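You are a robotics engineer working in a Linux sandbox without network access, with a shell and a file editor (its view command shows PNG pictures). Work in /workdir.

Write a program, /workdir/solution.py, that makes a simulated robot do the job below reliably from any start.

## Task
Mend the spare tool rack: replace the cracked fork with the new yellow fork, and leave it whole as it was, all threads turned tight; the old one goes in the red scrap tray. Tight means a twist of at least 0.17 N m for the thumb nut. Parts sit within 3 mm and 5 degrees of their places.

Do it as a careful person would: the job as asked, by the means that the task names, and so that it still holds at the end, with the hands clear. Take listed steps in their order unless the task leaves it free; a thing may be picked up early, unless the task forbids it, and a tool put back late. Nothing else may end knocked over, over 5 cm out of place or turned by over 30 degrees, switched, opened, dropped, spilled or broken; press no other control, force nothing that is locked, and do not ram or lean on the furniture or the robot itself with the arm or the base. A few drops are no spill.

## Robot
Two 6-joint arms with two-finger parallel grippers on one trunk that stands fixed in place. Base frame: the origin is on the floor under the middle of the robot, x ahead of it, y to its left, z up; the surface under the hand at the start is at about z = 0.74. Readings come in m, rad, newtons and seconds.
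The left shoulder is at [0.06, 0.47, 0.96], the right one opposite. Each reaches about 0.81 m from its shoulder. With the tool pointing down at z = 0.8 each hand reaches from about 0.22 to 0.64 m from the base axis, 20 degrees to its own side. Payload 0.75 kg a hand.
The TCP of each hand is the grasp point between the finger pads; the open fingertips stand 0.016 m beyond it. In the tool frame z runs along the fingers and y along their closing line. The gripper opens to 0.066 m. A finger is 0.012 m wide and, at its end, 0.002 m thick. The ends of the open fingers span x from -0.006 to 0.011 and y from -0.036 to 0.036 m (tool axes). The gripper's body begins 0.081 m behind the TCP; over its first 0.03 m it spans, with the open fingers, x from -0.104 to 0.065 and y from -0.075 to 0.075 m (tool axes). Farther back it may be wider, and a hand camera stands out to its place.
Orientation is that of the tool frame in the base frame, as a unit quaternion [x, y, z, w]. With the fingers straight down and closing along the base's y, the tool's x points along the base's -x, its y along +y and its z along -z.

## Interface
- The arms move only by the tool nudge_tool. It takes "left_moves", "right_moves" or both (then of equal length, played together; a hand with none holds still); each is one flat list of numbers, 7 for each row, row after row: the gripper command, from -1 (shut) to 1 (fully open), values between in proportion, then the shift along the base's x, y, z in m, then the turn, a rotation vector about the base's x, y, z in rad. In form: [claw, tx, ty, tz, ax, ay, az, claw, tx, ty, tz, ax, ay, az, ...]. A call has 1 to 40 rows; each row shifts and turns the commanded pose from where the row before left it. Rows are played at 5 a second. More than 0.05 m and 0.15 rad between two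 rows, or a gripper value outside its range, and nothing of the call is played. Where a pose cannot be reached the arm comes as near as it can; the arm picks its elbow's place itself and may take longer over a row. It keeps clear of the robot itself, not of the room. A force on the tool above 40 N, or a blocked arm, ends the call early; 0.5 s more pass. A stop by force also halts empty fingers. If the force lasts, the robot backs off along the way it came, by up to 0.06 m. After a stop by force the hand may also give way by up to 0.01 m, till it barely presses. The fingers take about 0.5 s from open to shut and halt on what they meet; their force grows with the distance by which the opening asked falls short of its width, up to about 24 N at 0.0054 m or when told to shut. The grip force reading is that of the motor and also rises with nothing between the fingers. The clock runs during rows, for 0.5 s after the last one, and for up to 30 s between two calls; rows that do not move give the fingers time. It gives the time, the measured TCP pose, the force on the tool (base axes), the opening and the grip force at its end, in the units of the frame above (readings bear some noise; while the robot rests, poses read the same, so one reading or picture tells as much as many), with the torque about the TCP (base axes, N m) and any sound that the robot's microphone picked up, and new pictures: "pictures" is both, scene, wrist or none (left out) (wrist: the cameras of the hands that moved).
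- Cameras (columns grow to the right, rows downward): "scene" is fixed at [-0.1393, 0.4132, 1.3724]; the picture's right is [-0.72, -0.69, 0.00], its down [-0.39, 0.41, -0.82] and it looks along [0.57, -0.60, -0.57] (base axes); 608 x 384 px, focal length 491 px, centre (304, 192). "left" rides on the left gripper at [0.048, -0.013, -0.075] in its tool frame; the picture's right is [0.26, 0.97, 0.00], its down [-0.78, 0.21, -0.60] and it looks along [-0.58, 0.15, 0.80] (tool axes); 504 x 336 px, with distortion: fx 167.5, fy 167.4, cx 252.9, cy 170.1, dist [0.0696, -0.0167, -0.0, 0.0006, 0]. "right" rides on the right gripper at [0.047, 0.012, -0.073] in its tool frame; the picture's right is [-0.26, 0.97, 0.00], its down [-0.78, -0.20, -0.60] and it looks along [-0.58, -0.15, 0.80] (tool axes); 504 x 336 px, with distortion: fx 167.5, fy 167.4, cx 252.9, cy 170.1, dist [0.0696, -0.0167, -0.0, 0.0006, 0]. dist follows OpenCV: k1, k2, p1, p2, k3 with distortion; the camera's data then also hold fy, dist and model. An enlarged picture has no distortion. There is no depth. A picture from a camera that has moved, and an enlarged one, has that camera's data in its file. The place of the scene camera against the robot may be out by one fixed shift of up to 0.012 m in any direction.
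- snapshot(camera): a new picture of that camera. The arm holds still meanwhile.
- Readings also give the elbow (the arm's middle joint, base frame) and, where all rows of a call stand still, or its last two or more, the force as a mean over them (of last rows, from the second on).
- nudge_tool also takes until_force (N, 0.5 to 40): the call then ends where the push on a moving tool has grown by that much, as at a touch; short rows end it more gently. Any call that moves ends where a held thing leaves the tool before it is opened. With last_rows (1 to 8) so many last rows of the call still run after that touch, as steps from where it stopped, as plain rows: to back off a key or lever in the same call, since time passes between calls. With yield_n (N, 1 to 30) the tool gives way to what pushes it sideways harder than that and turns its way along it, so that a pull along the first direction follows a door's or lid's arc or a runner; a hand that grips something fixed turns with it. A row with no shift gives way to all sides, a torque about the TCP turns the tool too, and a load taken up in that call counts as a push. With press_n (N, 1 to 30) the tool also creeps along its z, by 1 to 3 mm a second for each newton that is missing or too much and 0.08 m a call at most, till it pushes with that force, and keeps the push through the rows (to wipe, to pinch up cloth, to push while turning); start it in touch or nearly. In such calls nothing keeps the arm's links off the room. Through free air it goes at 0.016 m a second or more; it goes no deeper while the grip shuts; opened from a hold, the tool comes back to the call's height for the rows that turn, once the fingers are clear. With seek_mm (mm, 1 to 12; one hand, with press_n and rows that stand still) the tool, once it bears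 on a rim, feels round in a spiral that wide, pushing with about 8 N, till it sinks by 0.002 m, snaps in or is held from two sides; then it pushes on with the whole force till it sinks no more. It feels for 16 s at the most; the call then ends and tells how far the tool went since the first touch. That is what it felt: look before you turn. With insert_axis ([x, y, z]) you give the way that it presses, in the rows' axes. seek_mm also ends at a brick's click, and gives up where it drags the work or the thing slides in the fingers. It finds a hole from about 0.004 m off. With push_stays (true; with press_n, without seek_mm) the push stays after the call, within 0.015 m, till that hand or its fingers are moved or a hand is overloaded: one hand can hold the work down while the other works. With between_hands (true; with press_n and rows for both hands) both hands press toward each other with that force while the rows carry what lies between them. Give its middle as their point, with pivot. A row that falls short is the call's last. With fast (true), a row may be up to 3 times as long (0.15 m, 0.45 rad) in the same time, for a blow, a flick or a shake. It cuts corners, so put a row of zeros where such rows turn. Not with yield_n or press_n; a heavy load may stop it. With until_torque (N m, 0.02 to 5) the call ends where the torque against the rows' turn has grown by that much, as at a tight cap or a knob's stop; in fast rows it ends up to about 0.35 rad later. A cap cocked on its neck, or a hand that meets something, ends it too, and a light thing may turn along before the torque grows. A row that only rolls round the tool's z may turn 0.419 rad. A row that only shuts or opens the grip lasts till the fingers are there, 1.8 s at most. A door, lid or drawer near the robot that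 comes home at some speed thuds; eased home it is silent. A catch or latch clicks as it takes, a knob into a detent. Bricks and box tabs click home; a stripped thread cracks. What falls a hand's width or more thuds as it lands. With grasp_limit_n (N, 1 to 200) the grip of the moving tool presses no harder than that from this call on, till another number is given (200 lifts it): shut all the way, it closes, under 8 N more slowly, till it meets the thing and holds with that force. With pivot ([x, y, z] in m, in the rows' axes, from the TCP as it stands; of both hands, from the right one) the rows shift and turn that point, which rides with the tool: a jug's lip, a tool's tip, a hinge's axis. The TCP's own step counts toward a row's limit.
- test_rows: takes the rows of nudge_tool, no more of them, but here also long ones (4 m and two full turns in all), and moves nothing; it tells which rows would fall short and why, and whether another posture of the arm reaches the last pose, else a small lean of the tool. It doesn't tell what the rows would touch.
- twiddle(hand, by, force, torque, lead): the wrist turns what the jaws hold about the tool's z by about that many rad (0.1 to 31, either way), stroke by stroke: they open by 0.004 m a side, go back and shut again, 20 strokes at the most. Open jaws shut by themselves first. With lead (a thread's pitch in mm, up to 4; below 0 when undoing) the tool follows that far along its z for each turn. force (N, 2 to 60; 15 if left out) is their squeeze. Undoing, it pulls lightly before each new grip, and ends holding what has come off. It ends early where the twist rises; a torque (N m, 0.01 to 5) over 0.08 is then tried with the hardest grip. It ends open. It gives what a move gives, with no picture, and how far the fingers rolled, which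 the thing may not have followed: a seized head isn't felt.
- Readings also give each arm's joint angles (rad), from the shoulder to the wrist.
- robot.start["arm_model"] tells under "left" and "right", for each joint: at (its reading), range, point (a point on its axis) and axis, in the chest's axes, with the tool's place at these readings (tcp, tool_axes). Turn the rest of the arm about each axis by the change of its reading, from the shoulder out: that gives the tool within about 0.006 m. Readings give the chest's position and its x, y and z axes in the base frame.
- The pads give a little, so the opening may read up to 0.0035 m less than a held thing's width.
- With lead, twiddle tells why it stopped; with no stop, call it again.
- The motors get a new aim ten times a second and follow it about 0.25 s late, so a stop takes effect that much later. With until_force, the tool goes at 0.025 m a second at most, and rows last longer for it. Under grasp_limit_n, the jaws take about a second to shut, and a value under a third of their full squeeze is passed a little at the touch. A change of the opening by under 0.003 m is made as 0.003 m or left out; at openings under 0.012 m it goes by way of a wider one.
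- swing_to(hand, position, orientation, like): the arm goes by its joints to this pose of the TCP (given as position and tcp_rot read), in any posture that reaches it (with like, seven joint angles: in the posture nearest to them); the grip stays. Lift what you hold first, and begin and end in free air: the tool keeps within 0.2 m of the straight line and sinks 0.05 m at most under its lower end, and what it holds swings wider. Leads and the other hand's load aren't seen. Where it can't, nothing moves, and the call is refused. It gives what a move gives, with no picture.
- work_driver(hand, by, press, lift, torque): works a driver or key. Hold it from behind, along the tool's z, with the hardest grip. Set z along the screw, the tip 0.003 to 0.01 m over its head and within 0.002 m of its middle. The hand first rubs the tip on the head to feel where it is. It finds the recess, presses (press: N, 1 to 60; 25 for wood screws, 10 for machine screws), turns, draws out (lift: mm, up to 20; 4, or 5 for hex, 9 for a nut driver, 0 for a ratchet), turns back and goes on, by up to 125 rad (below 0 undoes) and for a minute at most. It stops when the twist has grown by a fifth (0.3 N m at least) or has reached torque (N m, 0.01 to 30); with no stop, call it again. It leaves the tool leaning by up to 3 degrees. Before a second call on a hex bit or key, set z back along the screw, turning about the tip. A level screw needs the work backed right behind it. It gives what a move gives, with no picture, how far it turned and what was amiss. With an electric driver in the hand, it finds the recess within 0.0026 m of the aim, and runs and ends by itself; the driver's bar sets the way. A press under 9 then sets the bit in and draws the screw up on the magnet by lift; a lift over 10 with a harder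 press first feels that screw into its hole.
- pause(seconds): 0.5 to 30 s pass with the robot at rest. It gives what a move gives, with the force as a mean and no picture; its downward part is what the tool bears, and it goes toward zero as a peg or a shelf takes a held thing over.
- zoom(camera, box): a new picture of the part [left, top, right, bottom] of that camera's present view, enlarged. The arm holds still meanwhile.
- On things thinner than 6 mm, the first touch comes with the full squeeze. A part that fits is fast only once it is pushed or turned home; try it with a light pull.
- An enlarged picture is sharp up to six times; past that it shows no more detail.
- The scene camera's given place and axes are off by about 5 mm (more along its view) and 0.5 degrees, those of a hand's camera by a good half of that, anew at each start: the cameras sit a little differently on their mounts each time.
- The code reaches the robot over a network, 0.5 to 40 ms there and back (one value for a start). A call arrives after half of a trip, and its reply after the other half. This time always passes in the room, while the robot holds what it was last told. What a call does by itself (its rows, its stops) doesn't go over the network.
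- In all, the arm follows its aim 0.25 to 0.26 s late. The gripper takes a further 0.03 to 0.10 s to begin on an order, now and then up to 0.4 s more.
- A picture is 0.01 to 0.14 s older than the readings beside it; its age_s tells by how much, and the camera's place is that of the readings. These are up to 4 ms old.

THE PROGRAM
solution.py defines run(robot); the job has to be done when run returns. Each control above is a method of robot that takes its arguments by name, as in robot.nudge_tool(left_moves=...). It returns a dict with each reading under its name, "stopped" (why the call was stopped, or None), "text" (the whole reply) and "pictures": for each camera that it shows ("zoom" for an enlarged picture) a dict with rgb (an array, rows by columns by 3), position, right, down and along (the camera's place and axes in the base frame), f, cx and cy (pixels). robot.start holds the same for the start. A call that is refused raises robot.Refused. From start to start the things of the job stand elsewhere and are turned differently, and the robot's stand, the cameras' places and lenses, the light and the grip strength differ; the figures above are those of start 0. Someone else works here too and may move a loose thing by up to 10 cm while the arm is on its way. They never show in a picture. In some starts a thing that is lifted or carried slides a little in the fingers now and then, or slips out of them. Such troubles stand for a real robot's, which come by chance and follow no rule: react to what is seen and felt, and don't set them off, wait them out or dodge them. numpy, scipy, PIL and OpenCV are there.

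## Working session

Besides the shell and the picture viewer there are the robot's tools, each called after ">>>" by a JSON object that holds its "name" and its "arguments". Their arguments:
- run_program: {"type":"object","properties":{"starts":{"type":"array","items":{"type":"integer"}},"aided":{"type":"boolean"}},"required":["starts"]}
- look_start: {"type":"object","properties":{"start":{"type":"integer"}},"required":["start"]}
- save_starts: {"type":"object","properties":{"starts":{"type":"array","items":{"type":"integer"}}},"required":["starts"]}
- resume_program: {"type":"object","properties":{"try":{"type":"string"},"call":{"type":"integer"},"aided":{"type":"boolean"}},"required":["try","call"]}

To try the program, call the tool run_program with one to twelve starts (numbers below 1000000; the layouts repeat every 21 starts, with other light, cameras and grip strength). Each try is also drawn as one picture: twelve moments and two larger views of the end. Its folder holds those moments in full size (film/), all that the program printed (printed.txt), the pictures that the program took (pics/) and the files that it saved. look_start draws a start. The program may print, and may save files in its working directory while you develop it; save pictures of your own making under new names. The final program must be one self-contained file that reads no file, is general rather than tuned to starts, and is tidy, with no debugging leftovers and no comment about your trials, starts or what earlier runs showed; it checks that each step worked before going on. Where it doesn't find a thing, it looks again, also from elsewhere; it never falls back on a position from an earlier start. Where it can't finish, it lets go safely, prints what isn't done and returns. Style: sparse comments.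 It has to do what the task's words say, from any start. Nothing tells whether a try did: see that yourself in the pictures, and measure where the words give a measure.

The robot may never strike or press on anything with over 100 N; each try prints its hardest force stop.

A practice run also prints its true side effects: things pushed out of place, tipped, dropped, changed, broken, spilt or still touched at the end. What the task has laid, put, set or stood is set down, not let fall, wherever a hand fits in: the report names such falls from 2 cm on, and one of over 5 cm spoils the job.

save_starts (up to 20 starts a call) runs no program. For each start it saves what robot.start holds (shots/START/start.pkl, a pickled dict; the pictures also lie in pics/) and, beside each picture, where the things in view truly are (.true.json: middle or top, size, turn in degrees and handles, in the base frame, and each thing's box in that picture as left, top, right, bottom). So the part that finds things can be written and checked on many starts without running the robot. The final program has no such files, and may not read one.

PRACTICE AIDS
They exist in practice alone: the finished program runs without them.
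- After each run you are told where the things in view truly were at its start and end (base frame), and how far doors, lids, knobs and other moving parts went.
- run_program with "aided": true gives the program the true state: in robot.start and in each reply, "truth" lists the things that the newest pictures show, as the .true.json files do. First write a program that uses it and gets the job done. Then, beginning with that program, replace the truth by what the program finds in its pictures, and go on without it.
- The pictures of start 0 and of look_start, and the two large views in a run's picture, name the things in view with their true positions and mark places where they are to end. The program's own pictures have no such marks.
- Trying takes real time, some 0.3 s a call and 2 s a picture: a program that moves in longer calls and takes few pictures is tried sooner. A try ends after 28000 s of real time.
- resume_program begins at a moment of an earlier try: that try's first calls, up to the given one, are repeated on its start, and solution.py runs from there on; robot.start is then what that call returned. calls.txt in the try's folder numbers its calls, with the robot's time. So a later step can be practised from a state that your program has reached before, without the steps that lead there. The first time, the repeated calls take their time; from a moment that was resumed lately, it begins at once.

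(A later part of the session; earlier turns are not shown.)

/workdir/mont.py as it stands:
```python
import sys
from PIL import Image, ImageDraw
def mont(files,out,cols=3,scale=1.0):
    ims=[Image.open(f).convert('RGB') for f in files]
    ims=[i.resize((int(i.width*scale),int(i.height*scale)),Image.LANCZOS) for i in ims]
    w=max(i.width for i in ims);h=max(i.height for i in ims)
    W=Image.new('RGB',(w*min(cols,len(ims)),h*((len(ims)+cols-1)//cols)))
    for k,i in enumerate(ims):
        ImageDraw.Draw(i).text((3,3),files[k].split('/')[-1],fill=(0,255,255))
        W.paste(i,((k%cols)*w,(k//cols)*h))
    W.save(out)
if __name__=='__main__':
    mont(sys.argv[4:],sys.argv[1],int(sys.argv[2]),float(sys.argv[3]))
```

>>> {"name": "run_program", "arguments": {"starts": [148,149,150,151,152,153,154,155,156,163,164,165]}}

```text
start 148: the program ran to its end; ended at 2333 s after 1122 calls; force stops 0; side effects: none; picture: runs/055_start148/film.png
truly, at the start (base frame, m): yellow fork middle [0.447, 0.211, 0.849], turned 90.0 degrees; clamp strip middle [0.465, 0.211, 0.858], turned -90.0 degrees; spare tool holder middle [0.408, 0.211, 0.849], turned -90.0 degrees; yellow fork middle [0.368, 0.323, 0.744], turned -36.0 degrees; clamp strip middle [0.465, 0.103, 0.858], turned -90.0 degrees; spare tool holder middle [0.408, 0.103, 0.849], turned -90.0 degrees; yellow fork middle [0.447, -0.006, 0.849], turned 90.0 degrees; clamp strip middle [0.465, -0.006, 0.858], turned -90.0 degrees; spare tool holder middle [0.408, -0.006, 0.849], turned -90.0 degrees; thumb nut middle [0.465, 0.234, 0.869], turned -90.0 degrees; thumb nut middle [0.465, 0.19, 0.869], turned -90.0 degrees; thumb nut middle [0.465, 0.125, 0.869], turned -90.0 degrees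; thumb nut middle [0.465, 0.081, 0.869], turned -90.0 degrees; thumb nut middle [0.465, 0.017, 0.869], turned -90.0 degrees; thumb nut middle [0.465, -0.027, 0.869], turned -90.0 degrees; cracked fork middle [0.447, 0.103, 0.849], turned 90.0 degrees
truly, at the end (base frame, m): yellow fork middle [0.447, 0.211, 0.849], turned 90.0 degrees; clamp strip middle [0.465, 0.211, 0.858], turned -90.0 degrees; spare tool holder middle [0.408, 0.211, 0.849], turned -90.0 degrees; yellow fork middle [0.448, 0.103, 0.849], turned 90.0 degrees; clamp strip middle [0.466, 0.103, 0.858], turned -90.0 degrees; spare tool holder middle [0.409, 0.103, 0.849], turned -89.0 degrees; yellow fork middle [0.447, -0.006, 0.849], turned 90.0 degrees; clamp strip middle [0.465, -0.006, 0.858], turned -90.0 degrees; spare tool holder middle [0.408, -0.006, 0.849], turned -90.0 degrees; thumb nut middle [0.465, 0.234, 0.869], turned -90.0 degrees; thumb nut middle [0.465, 0.19, 0.869], turned -90.0 degrees; thumb nut middle [0.465, 0.125, 0.869], turned -103.0 degrees; thumb nut middle [0.465, 0.081, 0.869], turned 37.0 degrees; thumb nut middle [0.465, 0.017, 0.869], turned -90.0 degrees; thumb nut middle [0.465, -0.027, 0.869], turned -90.0 degrees; cracked fork middle [0.352, -0.177, 0.748], turned -89.0 degrees
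The rack is mended.

start 149: the program ran to its end; ended at 2256 s after 1072 calls; force stops 0; side effects: none; picture: runs/055_start149/film.png
truly, at the start (base frame, m): yellow fork middle [0.447, 0.211, 0.849], turned 90.0 degrees; clamp strip middle [0.465, 0.211, 0.858], turned -90.0 degrees; spare tool holder middle [0.408, 0.211, 0.849], turned -90.0 degrees; yellow fork middle [0.519, 0.387, 0.744], turned 90.0 degrees; clamp strip middle [0.465, 0.103, 0.858], turned -90.0 degrees; spare tool holder middle [0.408, 0.103, 0.849], turned -90.0 degrees; yellow fork middle [0.447, -0.006, 0.849], turned 90.0 degrees; clamp strip middle [0.465, -0.006, 0.858], turned -90.0 degrees; spare tool holder middle [0.408, -0.006, 0.849], turned -90.0 degrees; thumb nut middle [0.465, 0.234, 0.869], turned -90.0 degrees; thumb nut middle [0.465, 0.19, 0.869], turned -90.0 degrees; thumb nut middle [0.465, 0.125, 0.869], turned -90.0 degrees; thumb nut middle [0.465, 0.081, 0.869], turned -90.0 degrees; thumb nut middle [0.465, 0.017, 0.869], turned -90.0 degrees; thumb nut middle [0.465, -0.027, 0.869], turned -90.0 degrees; cracked fork middle [0.447, 0.103, 0.849], turned 90.0 degrees
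truly, at the end (base frame, m): yellow fork middle [0.447, 0.211, 0.849], turned 90.0 degrees; clamp strip middle [0.465, 0.211, 0.858], turned -90.0 degrees; spare tool holder middle [0.408, 0.211, 0.849], turned -90.0 degrees; yellow fork middle [0.448, 0.102, 0.849], turned 90.0 degrees; clamp strip middle [0.465, 0.102, 0.858], turned -90.0 degrees; spare tool holder middle [0.409, 0.102, 0.849], turned -91.0 degrees; yellow fork middle [0.447, -0.006, 0.849], turned 90.0 degrees; clamp strip middle [0.465, -0.006, 0.858], turned -90.0 degrees; spare tool holder middle [0.408, -0.006, 0.849], turned -90.0 degrees; thumb nut middle [0.465, 0.234, 0.869], turned -90.0 degrees; thumb nut middle [0.465, 0.19, 0.869], turned -90.0 degrees; thumb nut middle [0.465, 0.125, 0.869], turned 32.0 degrees; thumb nut middle [0.465, 0.081, 0.869], turned 45.0 degrees; thumb nut middle [0.465, 0.017, 0.869], turned -90.0 degrees; thumb nut middle [0.465, -0.027, 0.869], turned -90.0 degrees; cracked fork middle [0.348, -0.177, 0.748], turned -89.0 degrees
left hand: stopped in row 6 (left hand): the held thing left the tool; the commanded pose is now the measured one
the new fork is not where it should be
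The rack is mended.

start 150: the program ran to its end; ended at 2143 s after 1104 calls; force stops 0; side effects: none; picture: runs/055_start150/film.png
truly, at the start (base frame, m): yellow fork middle [0.447, 0.111, 0.849], turned 90.0 degrees; clamp strip middle [0.465, 0.111, 0.858], turned -90.0 degrees; spare tool holder middle [0.408, 0.111, 0.849], turned -90.0 degrees; yellow fork middle [0.297, 0.082, 0.744], turned 93.0 degrees; clamp strip middle [0.465, 0.003, 0.858], turned -90.0 degrees; spare tool holder middle [0.408, 0.003, 0.849], turned -90.0 degrees; yellow fork middle [0.447, -0.106, 0.849], turned 90.0 degrees; clamp strip middle [0.465, -0.106, 0.858], turned -90.0 degrees; spare tool holder middle [0.408, -0.106, 0.849], turned -90.0 degrees; thumb nut middle [0.465, 0.134, 0.869], turned -90.0 degrees; thumb nut middle [0.465, 0.09, 0.869], turned -90.0 degrees; thumb nut middle [0.465, 0.025, 0.869], turned -90.0 degrees; thumb nut middle [0.465, -0.019, 0.869], turned -90.0 degrees; thumb nut middle [0.465, -0.083, 0.869], turned -90.0 degrees; thumb nut middle [0.465, -0.127, 0.869], turned -90.0 degrees; cracked fork middle [0.447, 0.003, 0.849], turned 90.0 degrees
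truly, at the end (base frame, m): yellow fork middle [0.447, 0.111, 0.849], turned 90.0 degrees; clamp strip middle [0.465, 0.111, 0.858], turned -90.0 degrees; spare tool holder middle [0.408, 0.111, 0.849], turned -90.0 degrees; yellow fork middle [0.448, 0.004, 0.849], turned 90.0 degrees; clamp strip middle [0.466, 0.003, 0.858], turned -90.0 degrees; spare tool holder middle [0.409, 0.004, 0.849], turned -90.0 degrees; yellow fork middle [0.447, -0.106, 0.849], turned 90.0 degrees; clamp strip middle [0.465, -0.106, 0.858], turned -90.0 degrees; spare tool holder middle [0.408, -0.106, 0.849], turned -90.0 degrees; thumb nut middle [0.465, 0.134, 0.869], turned -90.0 degrees; thumb nut middle [0.465, 0.09, 0.869], turned -90.0 degrees; thumb nut middle [0.465, 0.025, 0.869], turned 46.0 degrees; thumb nut middle [0.465, -0.019, 0.869], turned 62.0 degrees; thumb nut middle [0.465, -0.083, 0.869], turned -90.0 degrees; thumb nut middle [0.465, -0.127, 0.869], turned -90.0 degrees; cracked fork middle [0.355, -0.276, 0.748], turned -91.0 degrees
The rack is mended.

start 151: the program ran to its end; ended at 2324 s after 1140 calls; force stops 0; side effects: none; picture: runs/055_start151/film.png
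truly, at the start (base frame, m): yellow fork middle [0.447, 0.111, 0.849], turned 90.0 degrees; clamp strip middle [0.465, 0.111, 0.858], turned -90.0 degrees; spare tool holder middle [0.408, 0.111, 0.849], turned -90.0 degrees; yellow fork middle [0.35, 0.268, 0.744], turned 84.0 degrees; clamp strip middle [0.465, 0.003, 0.858], turned -90.0 degrees; spare tool holder middle [0.408, 0.003, 0.849], turned -90.0 degrees; yellow fork middle [0.447, -0.106, 0.849], turned 90.0 degrees; clamp strip middle [0.465, -0.106, 0.858], turned -90.0 degrees; spare tool holder middle [0.408, -0.106, 0.849], turned -90.0 degrees; thumb nut middle [0.465, 0.134, 0.869], turned -90.0 degrees; thumb nut middle [0.465, 0.09, 0.869], turned -90.0 degrees; thumb nut middle [0.465, 0.025, 0.869], turned -90.0 degrees; thumb nut middle [0.465, -0.019, 0.869], turned -90.0 degrees; thumb nut middle [0.465, -0.083, 0.869], turned -90.0 degrees; thumb nut middle [0.465, -0.127, 0.869], turned -90.0 degrees; cracked fork middle [0.447, 0.003, 0.849], turned 90.0 degrees
truly, at the end (base frame, m): yellow fork middle [0.447, 0.111, 0.849], turned 90.0 degrees; clamp strip middle [0.465, 0.111, 0.858], turned -90.0 degrees; spare tool holder middle [0.408, 0.111, 0.849], turned -90.0 degrees; yellow fork middle [0.448, 0.004, 0.849], turned 90.0 degrees; clamp strip middle [0.466, 0.004, 0.858], turned -90.0 degrees; spare tool holder middle [0.408, 0.003, 0.849], turned -90.0 degrees; yellow fork middle [0.447, -0.106, 0.849], turned 90.0 degrees; clamp strip middle [0.465, -0.106, 0.858], turned -90.0 degrees; spare tool holder middle [0.408, -0.106, 0.849], turned -90.0 degrees; thumb nut middle [0.465, 0.134, 0.869], turned -90.0 degrees; thumb nut middle [0.465, 0.09, 0.869], turned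 -90.0 degrees; thumb nut middle [0.465, 0.025, 0.869], turned -1.0 degrees; thumb nut middle [0.465, -0.019, 0.869], turned 81.0 degrees; thumb nut middle [0.465, -0.083, 0.869], turned -90.0 degrees; thumb nut middle [0.465, -0.127, 0.869], turned -90.0 degrees; cracked fork middle [0.352, -0.277, 0.748], turned -90.0 degrees
The rack is mended.

start 152: the program ran to its end; ended at 2455 s after 1218 calls; force stops 0; side effects: none; picture: runs/055_start152/film.png
truly, at the start (base frame, m): yellow fork middle [0.497, 0.211, 0.849], turned 90.0 degrees; clamp strip middle [0.515, 0.211, 0.858], turned -90.0 degrees; spare tool holder middle [0.458, 0.211, 0.849], turned -90.0 degrees; yellow fork middle [0.372, 0.064, 0.744], turned 61.0 degrees; clamp strip middle [0.515, 0.103, 0.858], turned -90.0 degrees; spare tool holder middle [0.458, 0.103, 0.849], turned -90.0 degrees; yellow fork middle [0.497, -0.006, 0.849], turned 90.0 degrees; clamp strip middle [0.515, -0.006, 0.858], turned -90.0 degrees; spare tool holder middle [0.458, -0.006, 0.849], turned -90.0 degrees; thumb nut middle [0.515, 0.234, 0.869], turned -90.0 degrees; thumb nut middle [0.515, 0.19, 0.869], turned -90.0 degrees; thumb nut middle [0.515, 0.125, 0.869], turned -90.0 degrees; thumb nut middle [0.515, 0.081, 0.869], turned -90.0 degrees; thumb nut middle [0.515, 0.017, 0.869], turned -90.0 degrees; thumb nut middle [0.515, -0.027, 0.869], turned -90.0 degrees; cracked fork middle [0.497, 0.103, 0.849], turned 90.0 degrees
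truly, at the end (base frame, m): yellow fork middle [0.497, 0.211, 0.849], turned 90.0 degrees; clamp strip middle [0.515, 0.211, 0.858], turned -90.0 degrees; spare tool holder middle [0.458, 0.211, 0.849], turned -90.0 degrees; yellow fork middle [0.497, 0.102, 0.849], turned 90.0 degrees; clamp strip middle [0.516, 0.102, 0.858], turned -90.0 degrees; spare tool holder middle [0.459, 0.102, 0.849], turned -90.0 degrees; yellow fork middle [0.497, -0.006, 0.849], turned 90.0 degrees; clamp strip middle [0.515, -0.006, 0.858], turned -90.0 degrees; spare tool holder middle [0.458, -0.006, 0.849], turned -90.0 degrees; thumb nut middle [0.515, 0.234, 0.869], turned -90.0 degrees; thumb nut middle [0.515, 0.19, 0.869], turned -90.0 degrees; thumb nut middle [0.515, 0.125, 0.869], turned 30.0 degrees; thumb nut middle [0.515, 0.081, 0.869], turned 19.0 degrees; thumb nut middle [0.515, 0.017, 0.869], turned -90.0 degrees; thumb nut middle [0.515, -0.027, 0.869], turned -90.0 degrees; cracked fork middle [0.403, -0.176, 0.748], turned -90.0 degrees
The rack is mended.

start 153: the program ran to its end; ended at 2219 s after 1106 calls; force stops 0; side effects: none; picture: runs/055_start153/film.png
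truly, at the start (base frame, m): yellow fork middle [0.447, 0.011, 0.849], turned 90.0 degrees; clamp strip middle [0.465, 0.011, 0.858], turned -90.0 degrees; spare tool holder middle [0.408, 0.011, 0.849], turned -90.0 degrees; yellow fork middle [0.317, 0.129, 0.744], turned -26.0 degrees; clamp strip middle [0.465, -0.097, 0.858], turned -90.0 degrees; spare tool holder middle [0.408, -0.097, 0.849], turned -90.0 degrees; yellow fork middle [0.447, -0.206, 0.849], turned 90.0 degrees; clamp strip middle [0.465, -0.206, 0.858], turned -90.0 degrees; spare tool holder middle [0.408, -0.206, 0.849], turned -90.0 degrees; thumb nut middle [0.465, 0.034, 0.869], turned -90.0 degrees; thumb nut middle [0.465, -0.01, 0.869], turned -90.0 degrees; thumb nut middle [0.465, -0.075, 0.869], turned -90.0 degrees; thumb nut middle [0.465, -0.119, 0.869], turned -90.0 degrees; thumb nut middle [0.465, -0.183, 0.869], turned -90.0 degrees; thumb nut middle [0.465, -0.227, 0.869], turned -90.0 degrees; cracked fork middle [0.447, -0.097, 0.849], turned 90.0 degrees
truly, at the end (base frame, m): yellow fork middle [0.447, 0.011, 0.849], turned 90.0 degrees; clamp strip middle [0.465, 0.011, 0.858], turned -90.0 degrees; spare tool holder middle [0.408, 0.011, 0.849], turned -90.0 degrees; yellow fork middle [0.448, -0.096, 0.849], turned 90.0 degrees; clamp strip middle [0.466, -0.096, 0.858], turned -90.0 degrees; spare tool holder middle [0.408, -0.097, 0.849], turned -89.0 degrees; yellow fork middle [0.447, -0.206, 0.849], turned 90.0 degrees; clamp strip middle [0.465, -0.206, 0.858], turned -90.0 degrees; spare tool holder middle [0.408, -0.206, 0.849], turned -90.0 degrees; thumb nut middle [0.465, 0.034, 0.869], turned -90.0 degrees; thumb nut middle [0.465, -0.01, 0.869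], turned -90.0 degrees; thumb nut middle [0.465, -0.075, 0.869], turned -164.0 degrees; thumb nut middle [0.465, -0.119, 0.869], turned 52.0 degrees; thumb nut middle [0.465, -0.183, 0.869], turned -90.0 degrees; thumb nut middle [0.465, -0.227, 0.869], turned -90.0 degrees; cracked fork middle [0.388, -0.376, 0.748], turned 90.0 degrees
The rack is mended.

start 154: the program ran to its end; ended at 1218 s after 608 calls; force stops 0; side effects: none; picture: runs/055_start154/film.png
truly, at the start (base frame, m): yellow fork middle [0.497, 0.111, 0.849], turned 90.0 degrees; clamp strip middle [0.515, 0.111, 0.858], turned -90.0 degrees; spare tool holder middle [0.458, 0.111, 0.849], turned -90.0 degrees; yellow fork middle [0.374, 0.176, 0.744], turned -152.0 degrees; clamp strip middle [0.515, 0.003, 0.858], turned -90.0 degrees; spare tool holder middle [0.458, 0.003, 0.849], turned -90.0 degrees; yellow fork middle [0.497, -0.106, 0.849], turned 90.0 degrees; clamp strip middle [0.515, -0.106, 0.858], turned -90.0 degrees; spare tool holder middle [0.458, -0.106, 0.849], turned -90.0 degrees; thumb nut middle [0.515, 0.134, 0.869], turned -90.0 degrees; thumb nut middle [0.515, 0.09, 0.869], turned -90.0 degrees; thumb nut middle [0.515, 0.025, 0.869], turned -90.0 degrees; thumb nut middle [0.515, -0.019, 0.869], turned -90.0 degrees; thumb nut middle [0.515, -0.083, 0.869], turned -90.0 degrees; thumb nut middle [0.515, -0.127, 0.869], turned -90.0 degrees; cracked fork middle [0.497, 0.003, 0.849], turned 90.0 degrees
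truly, at the end (base frame, m): yellow fork middle [0.497, 0.111, 0.849], turned 90.0 degrees; clamp strip middle [0.515, 0.111, 0.858], turned -90.0 degrees; spare tool holder middle [0.458, 0.111, 0.849], turned -90.0 degrees; yellow fork middle [0.35, 0.021, 0.744], turned -170.0 degrees; clamp strip middle [0.515, 0.003, 0.858], turned -90.0 degrees; spare tool holder middle [0.344, 0.257, 0.763], turned 28.0 degrees; yellow fork middle [0.497, -0.106, 0.849], turned 90.0 degrees; spare tool holder middle [0.458, -0.106, 0.849], turned -90.0 degrees; thumb nut middle [0.515, 0.134, 0.869], turned -90.0 degrees; thumb nut middle [0.515, 0.09, 0.869], turned -90.0 degrees; thumb nut middle [0.351, -0.115, 0.747], turned -105.0 degrees; thumb nut middle [0.488, -0.048, 0.852], turned -55.0 degrees; cracked fork middle [0.497, 0.003, 0.849], turned 90.0 degrees; red scrap tray top [0.418, -0.277, 0.744], turned -90.0 degrees; long arbor middle [0.378, -0.507, 0.835], turned -90.0 degrees; long arbor middle [0.468, -0.507, 0.835], turned -65.0 degrees
right hand: stopped in row 8 (right hand): the held thing left the tool; the commanded pose is now the measured one
the thumb nut is not where it should be
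Giving up: the thumb nut is not to be seen
Not done: the cracked fork is not in the scrap tray; the new fork is not on the rack; the thumb nuts are not both tight; the tool holder is not in its seat

start 155: the program ran to its end; ended at 2056 s after 962 calls; force stops 0; side effects: none; picture: runs/055_start155/film.png
truly, at the start (base frame, m): yellow fork middle [0.447, 0.011, 0.849], turned 90.0 degrees; clamp strip middle [0.465, 0.011, 0.858], turned -90.0 degrees; spare tool holder middle [0.408, 0.011, 0.849], turned -90.0 degrees; yellow fork middle [0.341, -0.145, 0.744], turned 99.0 degrees; clamp strip middle [0.465, -0.097, 0.858], turned -90.0 degrees; spare tool holder middle [0.408, -0.097, 0.849], turned -90.0 degrees; yellow fork middle [0.447, -0.206, 0.849], turned 90.0 degrees; clamp strip middle [0.465, -0.206, 0.858], turned -90.0 degrees; spare tool holder middle [0.408, -0.206, 0.849], turned -90.0 degrees; thumb nut middle [0.465, 0.034, 0.869], turned -90.0 degrees; thumb nut middle [0.465, -0.01, 0.869], turned -90.0 degrees; thumb nut middle [0.465, -0.075, 0.869], turned -90.0 degrees; thumb nut middle [0.465, -0.119, 0.869], turned -90.0 degrees; thumb nut middle [0.465, -0.183, 0.869], turned -90.0 degrees; thumb nut middle [0.465, -0.227, 0.869], turned -90.0 degrees; cracked fork middle [0.447, -0.097, 0.849], turned 90.0 degrees
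truly, at the end (base frame, m): yellow fork middle [0.447, 0.011, 0.849], turned 90.0 degrees; clamp strip middle [0.465, 0.011, 0.858], turned -90.0 degrees; spare tool holder middle [0.408, 0.011, 0.849], turned -90.0 degrees; yellow fork middle [0.448, -0.096, 0.849], turned 90.0 degrees; clamp strip middle [0.466, -0.096, 0.858], turned -90.0 degrees; spare tool holder middle [0.409, -0.096, 0.849], turned -90.0 degrees; yellow fork middle [0.447, -0.206, 0.849], turned 90.0 degrees; clamp strip middle [0.465, -0.206, 0.858], turned -90.0 degrees; spare tool holder middle [0.408, -0.206, 0.849], turned -90.0 degrees; thumb nut middle [0.465, 0.034, 0.869], turned -90.0 degrees; thumb nut middle [0.465, -0.01, 0.869], turned -90.0 degrees; thumb nut middle [0.465, -0.075, 0.869], turned 148.0 degrees; thumb nut middle [0.465, -0.119, 0.869], turned 47.0 degrees; thumb nut middle [0.465, -0.183, 0.869], turned -90.0 degrees; thumb nut middle [0.465, -0.227, 0.869], turned -90.0 degrees; cracked fork middle [0.39, -0.375, 0.748], turned 91.0 degrees
The rack is mended.

start 156: the program ran to its end; ended at 1709 s after 799 calls; force stops 1, the hardest at 40 N; side effects: none; picture: runs/055_start156/film.png
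truly, at the start (base frame, m): yellow fork middle [0.497, 0.111, 0.849], turned 90.0 degrees; clamp strip middle [0.515, 0.111, 0.858], turned -90.0 degrees; spare tool holder middle [0.458, 0.111, 0.849], turned -90.0 degrees; yellow fork middle [0.405, 0.175, 0.744], turned 131.0 degrees; clamp strip middle [0.515, 0.003, 0.858], turned -90.0 degrees; spare tool holder middle [0.458, 0.003, 0.849], turned -90.0 degrees; yellow fork middle [0.497, -0.106, 0.849], turned 90.0 degrees; clamp strip middle [0.515, -0.106, 0.858], turned -90.0 degrees; spare tool holder middle [0.458, -0.106, 0.849], turned -90.0 degrees; thumb nut middle [0.515, 0.134, 0.869], turned -90.0 degrees; thumb nut middle [0.515, 0.09, 0.869], turned -90.0 degrees; thumb nut middle [0.515, 0.025, 0.869], turned -90.0 degrees; thumb nut middle [0.515, -0.019, 0.869], turned -90.0 degrees; thumb nut middle [0.515, -0.083, 0.869], turned -90.0 degrees; thumb nut middle [0.515, -0.127, 0.869], turned -90.0 degrees; cracked fork middle [0.497, 0.003, 0.849], turned 90.0 degrees
truly, at the end (base frame, m): yellow fork middle [0.497, 0.111, 0.849], turned 90.0 degrees; clamp strip middle [0.515, 0.111, 0.858], turned -90.0 degrees; spare tool holder middle [0.458, 0.111, 0.849], turned -90.0 degrees; yellow fork middle [0.37, -0.081, 0.744], turned 90.0 degrees; clamp strip middle [0.398, 0.077, 0.744], turned -35.0 degrees; spare tool holder middle [0.38, 0.258, 0.761], turned 13.0 degrees; yellow fork middle [0.497, -0.106, 0.849], turned 90.0 degrees; clamp strip middle [0.515, -0.105, 0.858], turned -90.0 degrees; spare tool holder middle [0.458, -0.105, 0.849], turned -90.0 degrees; thumb nut middle [0.515, 0.134, 0.869], turned -90.0 degrees; thumb nut middle [0.515, 0.09, 0.869], turned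 -90.0 degrees; thumb nut middle [0.352, 0.003, 0.747], turned -84.0 degrees; thumb nut middle [0.355, -0.154, 0.747], turned 22.0 degrees; thumb nut middle [0.515, -0.083, 0.869], turned -90.0 degrees; thumb nut middle [0.515, -0.127, 0.869], turned -90.0 degrees; cracked fork middle [0.535, -0.275, 0.761], turned 90.0 degrees
right hand: stopped in row 4 (right hand): the force on the tool passed its limit at 40 N (the readings are from after the stop); the commanded pose is now the measured one
Giving up: the thumb nut is not to be seen
the thumb nut is not to be seen
left hand: stopped in row 18 (left hand): the held thing left the tool; the commanded pose is now the measured one
Not done: the cracked fork is not in the scrap tray; the new fork is not on the rack; the clamp strip is not in its place; the thumb nuts are not both tight; the tool holder is not in its seat

start 163: the program ran to its end; ended at 2146 s after 1010 calls; force stops 0; side effects: none; picture: runs/055_start163/film.png
truly, at the start (base frame, m): yellow fork middle [0.273, 0.36, 0.849], turned 135.0 degrees; clamp strip middle [0.285, 0.372, 0.858], turned -45.0 degrees; spare tool holder middle [0.245, 0.332, 0.849], turned -45.0 degrees; yellow fork middle [0.288, 0.145, 0.744], turned 35.0 degrees; clamp strip middle [0.362, 0.296, 0.858], turned -45.0 degrees; spare tool holder middle [0.322, 0.255, 0.849], turned -45.0 degrees; yellow fork middle [0.426, 0.206, 0.849], turned 135.0 degrees; clamp strip middle [0.439, 0.219, 0.858], turned -45.0 degrees; spare tool holder middle [0.398, 0.179, 0.849], turned -45.0 degrees; thumb nut middle [0.27, 0.388, 0.869], turned -45.0 degrees; thumb nut middle [0.301, 0.357, 0.869], turned -45.0 degrees; thumb nut middle [0.346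, 0.311, 0.869], turned -45.0 degrees; thumb nut middle [0.378, 0.28, 0.869], turned -45.0 degrees; thumb nut middle [0.423, 0.234, 0.869], turned -45.0 degrees; thumb nut middle [0.454, 0.203, 0.869], turned -45.0 degrees; cracked fork middle [0.349, 0.283, 0.849], turned 135.0 degrees
truly, at the end (base frame, m): yellow fork middle [0.273, 0.36, 0.849], turned 135.0 degrees; clamp strip middle [0.285, 0.372, 0.858], turned -45.0 degrees; spare tool holder middle [0.245, 0.332, 0.849], turned -45.0 degrees; yellow fork middle [0.35, 0.283, 0.849], turned 135.0 degrees; clamp strip middle [0.362, 0.296, 0.858], turned -45.0 degrees; spare tool holder middle [0.322, 0.256, 0.849], turned -46.0 degrees; yellow fork middle [0.426, 0.206, 0.849], turned 135.0 degrees; clamp strip middle [0.439, 0.219, 0.858], turned -45.0 degrees; spare tool holder middle [0.398, 0.179, 0.849], turned -45.0 degrees; thumb nut middle [0.27, 0.388, 0.869], turned -45.0 degrees; thumb nut middle [0.301, 0.357, 0.869], turned -45.0 degrees; thumb nut middle [0.346, 0.311, 0.869], turned -53.0 degrees; thumb nut middle [0.378, 0.28, 0.869], turned 82.0 degrees; thumb nut middle [0.423, 0.234, 0.869], turned -45.0 degrees; thumb nut middle [0.454, 0.203, 0.869], turned -45.0 degrees; cracked fork middle [0.48, 0.017, 0.748], turned -47.0 degrees
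left hand: stopped in row 5 (left hand): the held thing left the tool; the commanded pose is now the measured one
the thumb nut is not where it should be
The rack is mended.

start 164: the program ran to its end; ended at 2318 s after 1136 calls; force stops 0; side effects: none; picture: runs/055_start164/film.png
truly, at the start (base frame, m): yellow fork middle [0.447, 0.061, 0.849], turned 90.0 degrees; clamp strip middle [0.465, 0.061, 0.858], turned -90.0 degrees; spare tool holder middle [0.408, 0.061, 0.849], turned -90.0 degrees; yellow fork middle [0.31, 0.134, 0.744], turned 48.0 degrees; clamp strip middle [0.465, -0.047, 0.858], turned -90.0 degrees; spare tool holder middle [0.408, -0.047, 0.849], turned -90.0 degrees; yellow fork middle [0.447, -0.156, 0.849], turned 90.0 degrees; clamp strip middle [0.465, -0.156, 0.858], turned -90.0 degrees; spare tool holder middle [0.408, -0.156, 0.849], turned -90.0 degrees; thumb nut middle [0.465, 0.084, 0.869], turned -90.0 degrees; thumb nut middle [0.465, 0.04, 0.869], turned -90.0 degrees; thumb nut middle [0.465, -0.069, 0.869], turned -90.0 degrees; thumb nut middle [0.465, -0.133, 0.869], turned -90.0 degrees; thumb nut middle [0.465, -0.177, 0.869], turned -90.0 degrees; cracked fork middle [0.447, -0.047, 0.849], turned 90.0 degrees; red scrap tray top [0.368, -0.327, 0.744], turned -90.0 degrees
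truly, at the end (base frame, m): yellow fork middle [0.447, 0.061, 0.849], turned 90.0 degrees; clamp strip middle [0.465, 0.061, 0.858], turned -90.0 degrees; spare tool holder middle [0.408, 0.061, 0.849], turned -90.0 degrees; yellow fork middle [0.448, -0.047, 0.849], turned 90.0 degrees; clamp strip middle [0.466, -0.046, 0.858], turned -90.0 degrees; spare tool holder middle [0.409, -0.047, 0.849], turned -90.0 degrees; yellow fork middle [0.447, -0.156, 0.849], turned 90.0 degrees; clamp strip middle [0.465, -0.156, 0.858], turned -90.0 degrees; spare tool holder middle [0.408, -0.156, 0.849], turned -90.0 degrees; thumb nut middle [0.465, 0.084, 0.869], turned -90.0 degrees; thumb nut middle [0.465, 0.04, 0.869], turned -90.0 degrees; thumb nut middle [0.465, -0.025, 0.869], turned 20.0 degrees; thumb nut middle [0.465, -0.069, 0.869], turned 64.0 degrees; thumb nut middle [0.465, -0.133, 0.869], turned -90.0 degrees; thumb nut middle [0.465, -0.177, 0.869], turned -90.0 degrees; cracked fork middle [0.348, -0.328, 0.748], turned -90.0 degrees
The rack is mended.

start 165: the program ran to its end; ended at 350 s after 183 calls; force stops 0; side effects: none; picture: runs/055_start165/film.png
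truly, at the start (base frame, m): yellow fork middle [0.497, 0.112, 0.849], turned 90.0 degrees; clamp strip middle [0.515, 0.112, 0.858], turned -90.0 degrees; spare tool holder middle [0.458, 0.112, 0.849], turned -90.0 degrees; yellow fork middle [0.393, 0.063, 0.744], turned -41.0 degrees; clamp strip middle [0.515, 0.003, 0.858], turned -90.0 degrees; spare tool holder middle [0.458, 0.003, 0.849], turned -90.0 degrees; yellow fork middle [0.497, -0.105, 0.849], turned 90.0 degrees; clamp strip middle [0.515, -0.105, 0.858], turned -90.0 degrees; spare tool holder middle [0.458, -0.105, 0.849], turned -90.0 degrees; thumb nut middle [0.515, 0.134, 0.869], turned -90.0 degrees; thumb nut middle [0.515, 0.09, 0.869], turned -90.0 degrees; thumb nut middle [0.515, 0.025, 0.869], turned -90.0 degrees; thumb nut middle [0.515, -0.019, 0.869], turned -90.0 degrees; thumb nut middle [0.515, -0.083, 0.869], turned -90.0 degrees; thumb nut middle [0.515, -0.127, 0.869], turned -90.0 degrees; cracked fork middle [0.497, 0.003, 0.849], turned 90.0 degrees
truly, at the end (base frame, m): yellow fork middle [0.497, 0.112, 0.849], turned 90.0 degrees; clamp strip middle [0.515, 0.112, 0.858], turned -90.0 degrees; spare tool holder middle [0.458, 0.112, 0.849], turned -90.0 degrees; yellow fork middle [0.329, 0.04, 0.744], turned -170.0 degrees; clamp strip middle [0.515, 0.003, 0.858], turned -90.0 degrees; spare tool holder middle [0.458, 0.003, 0.849], turned -90.0 degrees; yellow fork middle [0.497, -0.105, 0.849], turned 90.0 degrees; clamp strip middle [0.515, -0.105, 0.858], turned -90.0 degrees; spare tool holder middle [0.458, -0.105, 0.849], turned -90.0 degrees; thumb nut middle [0.515, 0.134, 0.869], turned -90.0 degrees; thumb nut middle [0.515, 0.09, 0.869], turned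 -90.0 degrees; thumb nut middle [0.515, 0.025, 0.869], turned -90.0 degrees; thumb nut middle [0.515, -0.019, 0.869], turned -90.0 degrees; thumb nut middle [0.515, -0.083, 0.869], turned -90.0 degrees; thumb nut middle [0.515, -0.127, 0.869], turned -90.0 degrees; cracked fork middle [0.497, 0.003, 0.849], turned 90.0 degrees
the right camera has lost the rack
the right camera has lost the rack
Giving up: the right camera has lost the rack
Not done: the cracked fork is not in the scrap tray; the new fork is not on the rack
```

```bash
cd /workdir; ls runs/055_start165 runs/055_start165/pics | head -80; tail -42 runs/055_start165/calls.txt | cut -c1-170; cat pic.py
```

```text
runs/055_start165:
calls.txt
film
film.png
pics
printed.txt
solution.py

runs/055_start165/pics:
000_left.json
000_left.png
000_right.json
000_right.png
000_scene.json
000_scene.png
006_zoom.json
006_zoom.png
008_zoom.json
008_zoom.png
012_zoom.json
012_zoom.png
016_zoom.json
016_zoom.png
020_zoom.json
020_zoom.png
024_zoom.json
024_zoom.png
028_zoom.json
028_zoom.png
034_zoom.json
034_zoom.png
036_zoom.json
036_zoom.png
040_zoom.json
040_zoom.png
044_zoom.json
044_zoom.png
048_zoom.json
048_zoom.png
052_zoom.json
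052_zoom.png
056_zoom.json
056_zoom.png
064_zoom.json
064_zoom.png
070_zoom.json
070_zoom.png
075_zoom.json
075_zoom.png
083_zoom.json
083_zoom.png
089_zoom.json
089_zoom.png
094_zoom.json
094_zoom.png
098_zoom.json
098_zoom.png
109_zoom.json
109_zoom.png
121_zoom.json
121_zoom.png
129_zoom.json
129_zoom.png
142_zoom.json
142_zoom.png
149_zoom.json
149_zoom.png
151_zoom.json
151_zoom.png
155_zoom.json
155_zoom.png
157_zoom.json
157_zoom.png
164_zoom.json
164_zoom.png
168_zoom.json
168_zoom.png
172_zoom.json
172_zoom.png
174_zoom.json
142 288.4 s pause
143 288.5 s zoom
144 289.7 s pause
145 289.7 s zoom
146 291.8 s nudge_tool
147 292.5 s swing_to
148 293.9 s nudge_tool
149 295.2 s nudge_tool
150 296.3 s pause
151 296.3 s zoom
152 298.7 s pause
153 298.8 s zoom
154 300.8 s nudge_tool
155 301.8 s nudge_tool
156 303.9 s nudge_tool
157 304.8 s swing_to
158 308.2 s nudge_tool
159 309.2 s pause
160 309.3 s zoom
161 314.3 s nudge_tool
162 315.3 s pause
163 315.3 s zoom
164 321.1 s nudge_tool
165 321.9 s nudge_tool
166 322.9 s pause
167 323.0 s zoom
168 324.3 s pause
169 324.3 s zoom
170 326.6 s nudge_tool
171 327.3 s swing_to
172 328.4 s pause
173 328.4 s zoom
174 330.9 s pause
175 330.9 s zoom
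176 333.0 s nudge_tool
177 333.9 s nudge_tool
178 336.1 s nudge_tool
179 344.0 s nudge_tool
180 344.8 s nudge_tool
181 345.5 s nudge_tool
182 347.9 s nudge_tool
183 349.6 s nudge_tool
import sys,glob
from mont import mont
run,cols,scale=sys.argv[1],int(sys.argv[2]),float(sys.argv[3]); d=glob.glob(f'runs/{run}*')[0]
calls=[l.split() for l in open(d+'/calls.txt')]
zs=[int(c[0]) for c in calls if c[3] in('zoom',)]; fs=sorted(glob.glob(d+'/pics/*_zoom.png'),key=lambda f:int(f.split('/')[-1].split('_')[0]))
zs=zs[len(zs)-len(fs):]
pick=[min(zip(zs,fs),key=lambda p:abs(p[0]-int(n))) for n in sys.argv[4:]]
print([(z,f.split('/')[-1]) for z,f in pick]); mont([f for _,f in pick],'pics/a.png',cols,scale)
```

View /workdir/runs/055_start156/film.png

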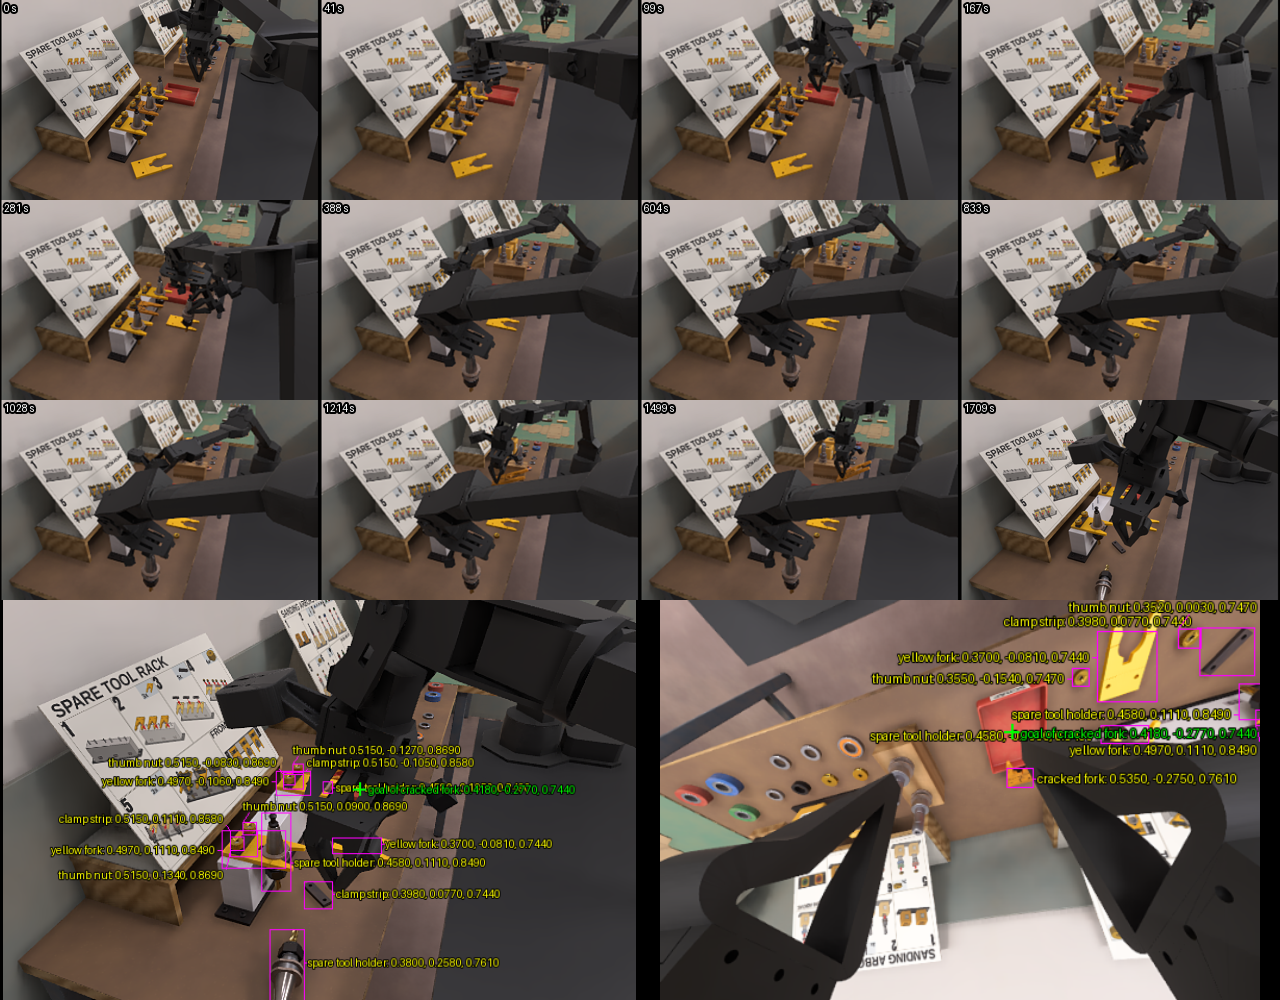

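```bash
cd /workdir; ls; wc -l src/*.py solution.py
```

```text
build.py
downs.py
final_v1.py
lint.py
logsum.py
mk.sh
mont.py
moved.py
ov.py
pic.py
pics
pushes.py
rect.py
res.py
runs
seats.py
servo.py
shots
solution.py
src
start0
strokes.py
sub.py
truths.txt
twists.py
   150 src/arm.py
    26 src/dbg.py
    41 src/dev.py
   136 src/eye.py
    74 src/find.py
    48 src/head.py
   963 src/job.py
    30 src/kin.py
    11 src/main.py
     6 src/main_dev.py
    20 src/main_tip.py
    26 src/mock.py
    65 src/model.py
    10 src/ovl.py
   107 src/plan.py
    61 src/sim.py
   278 src/vis.py
   328 src/world.py
  2082 solution.py
  4462 total
```

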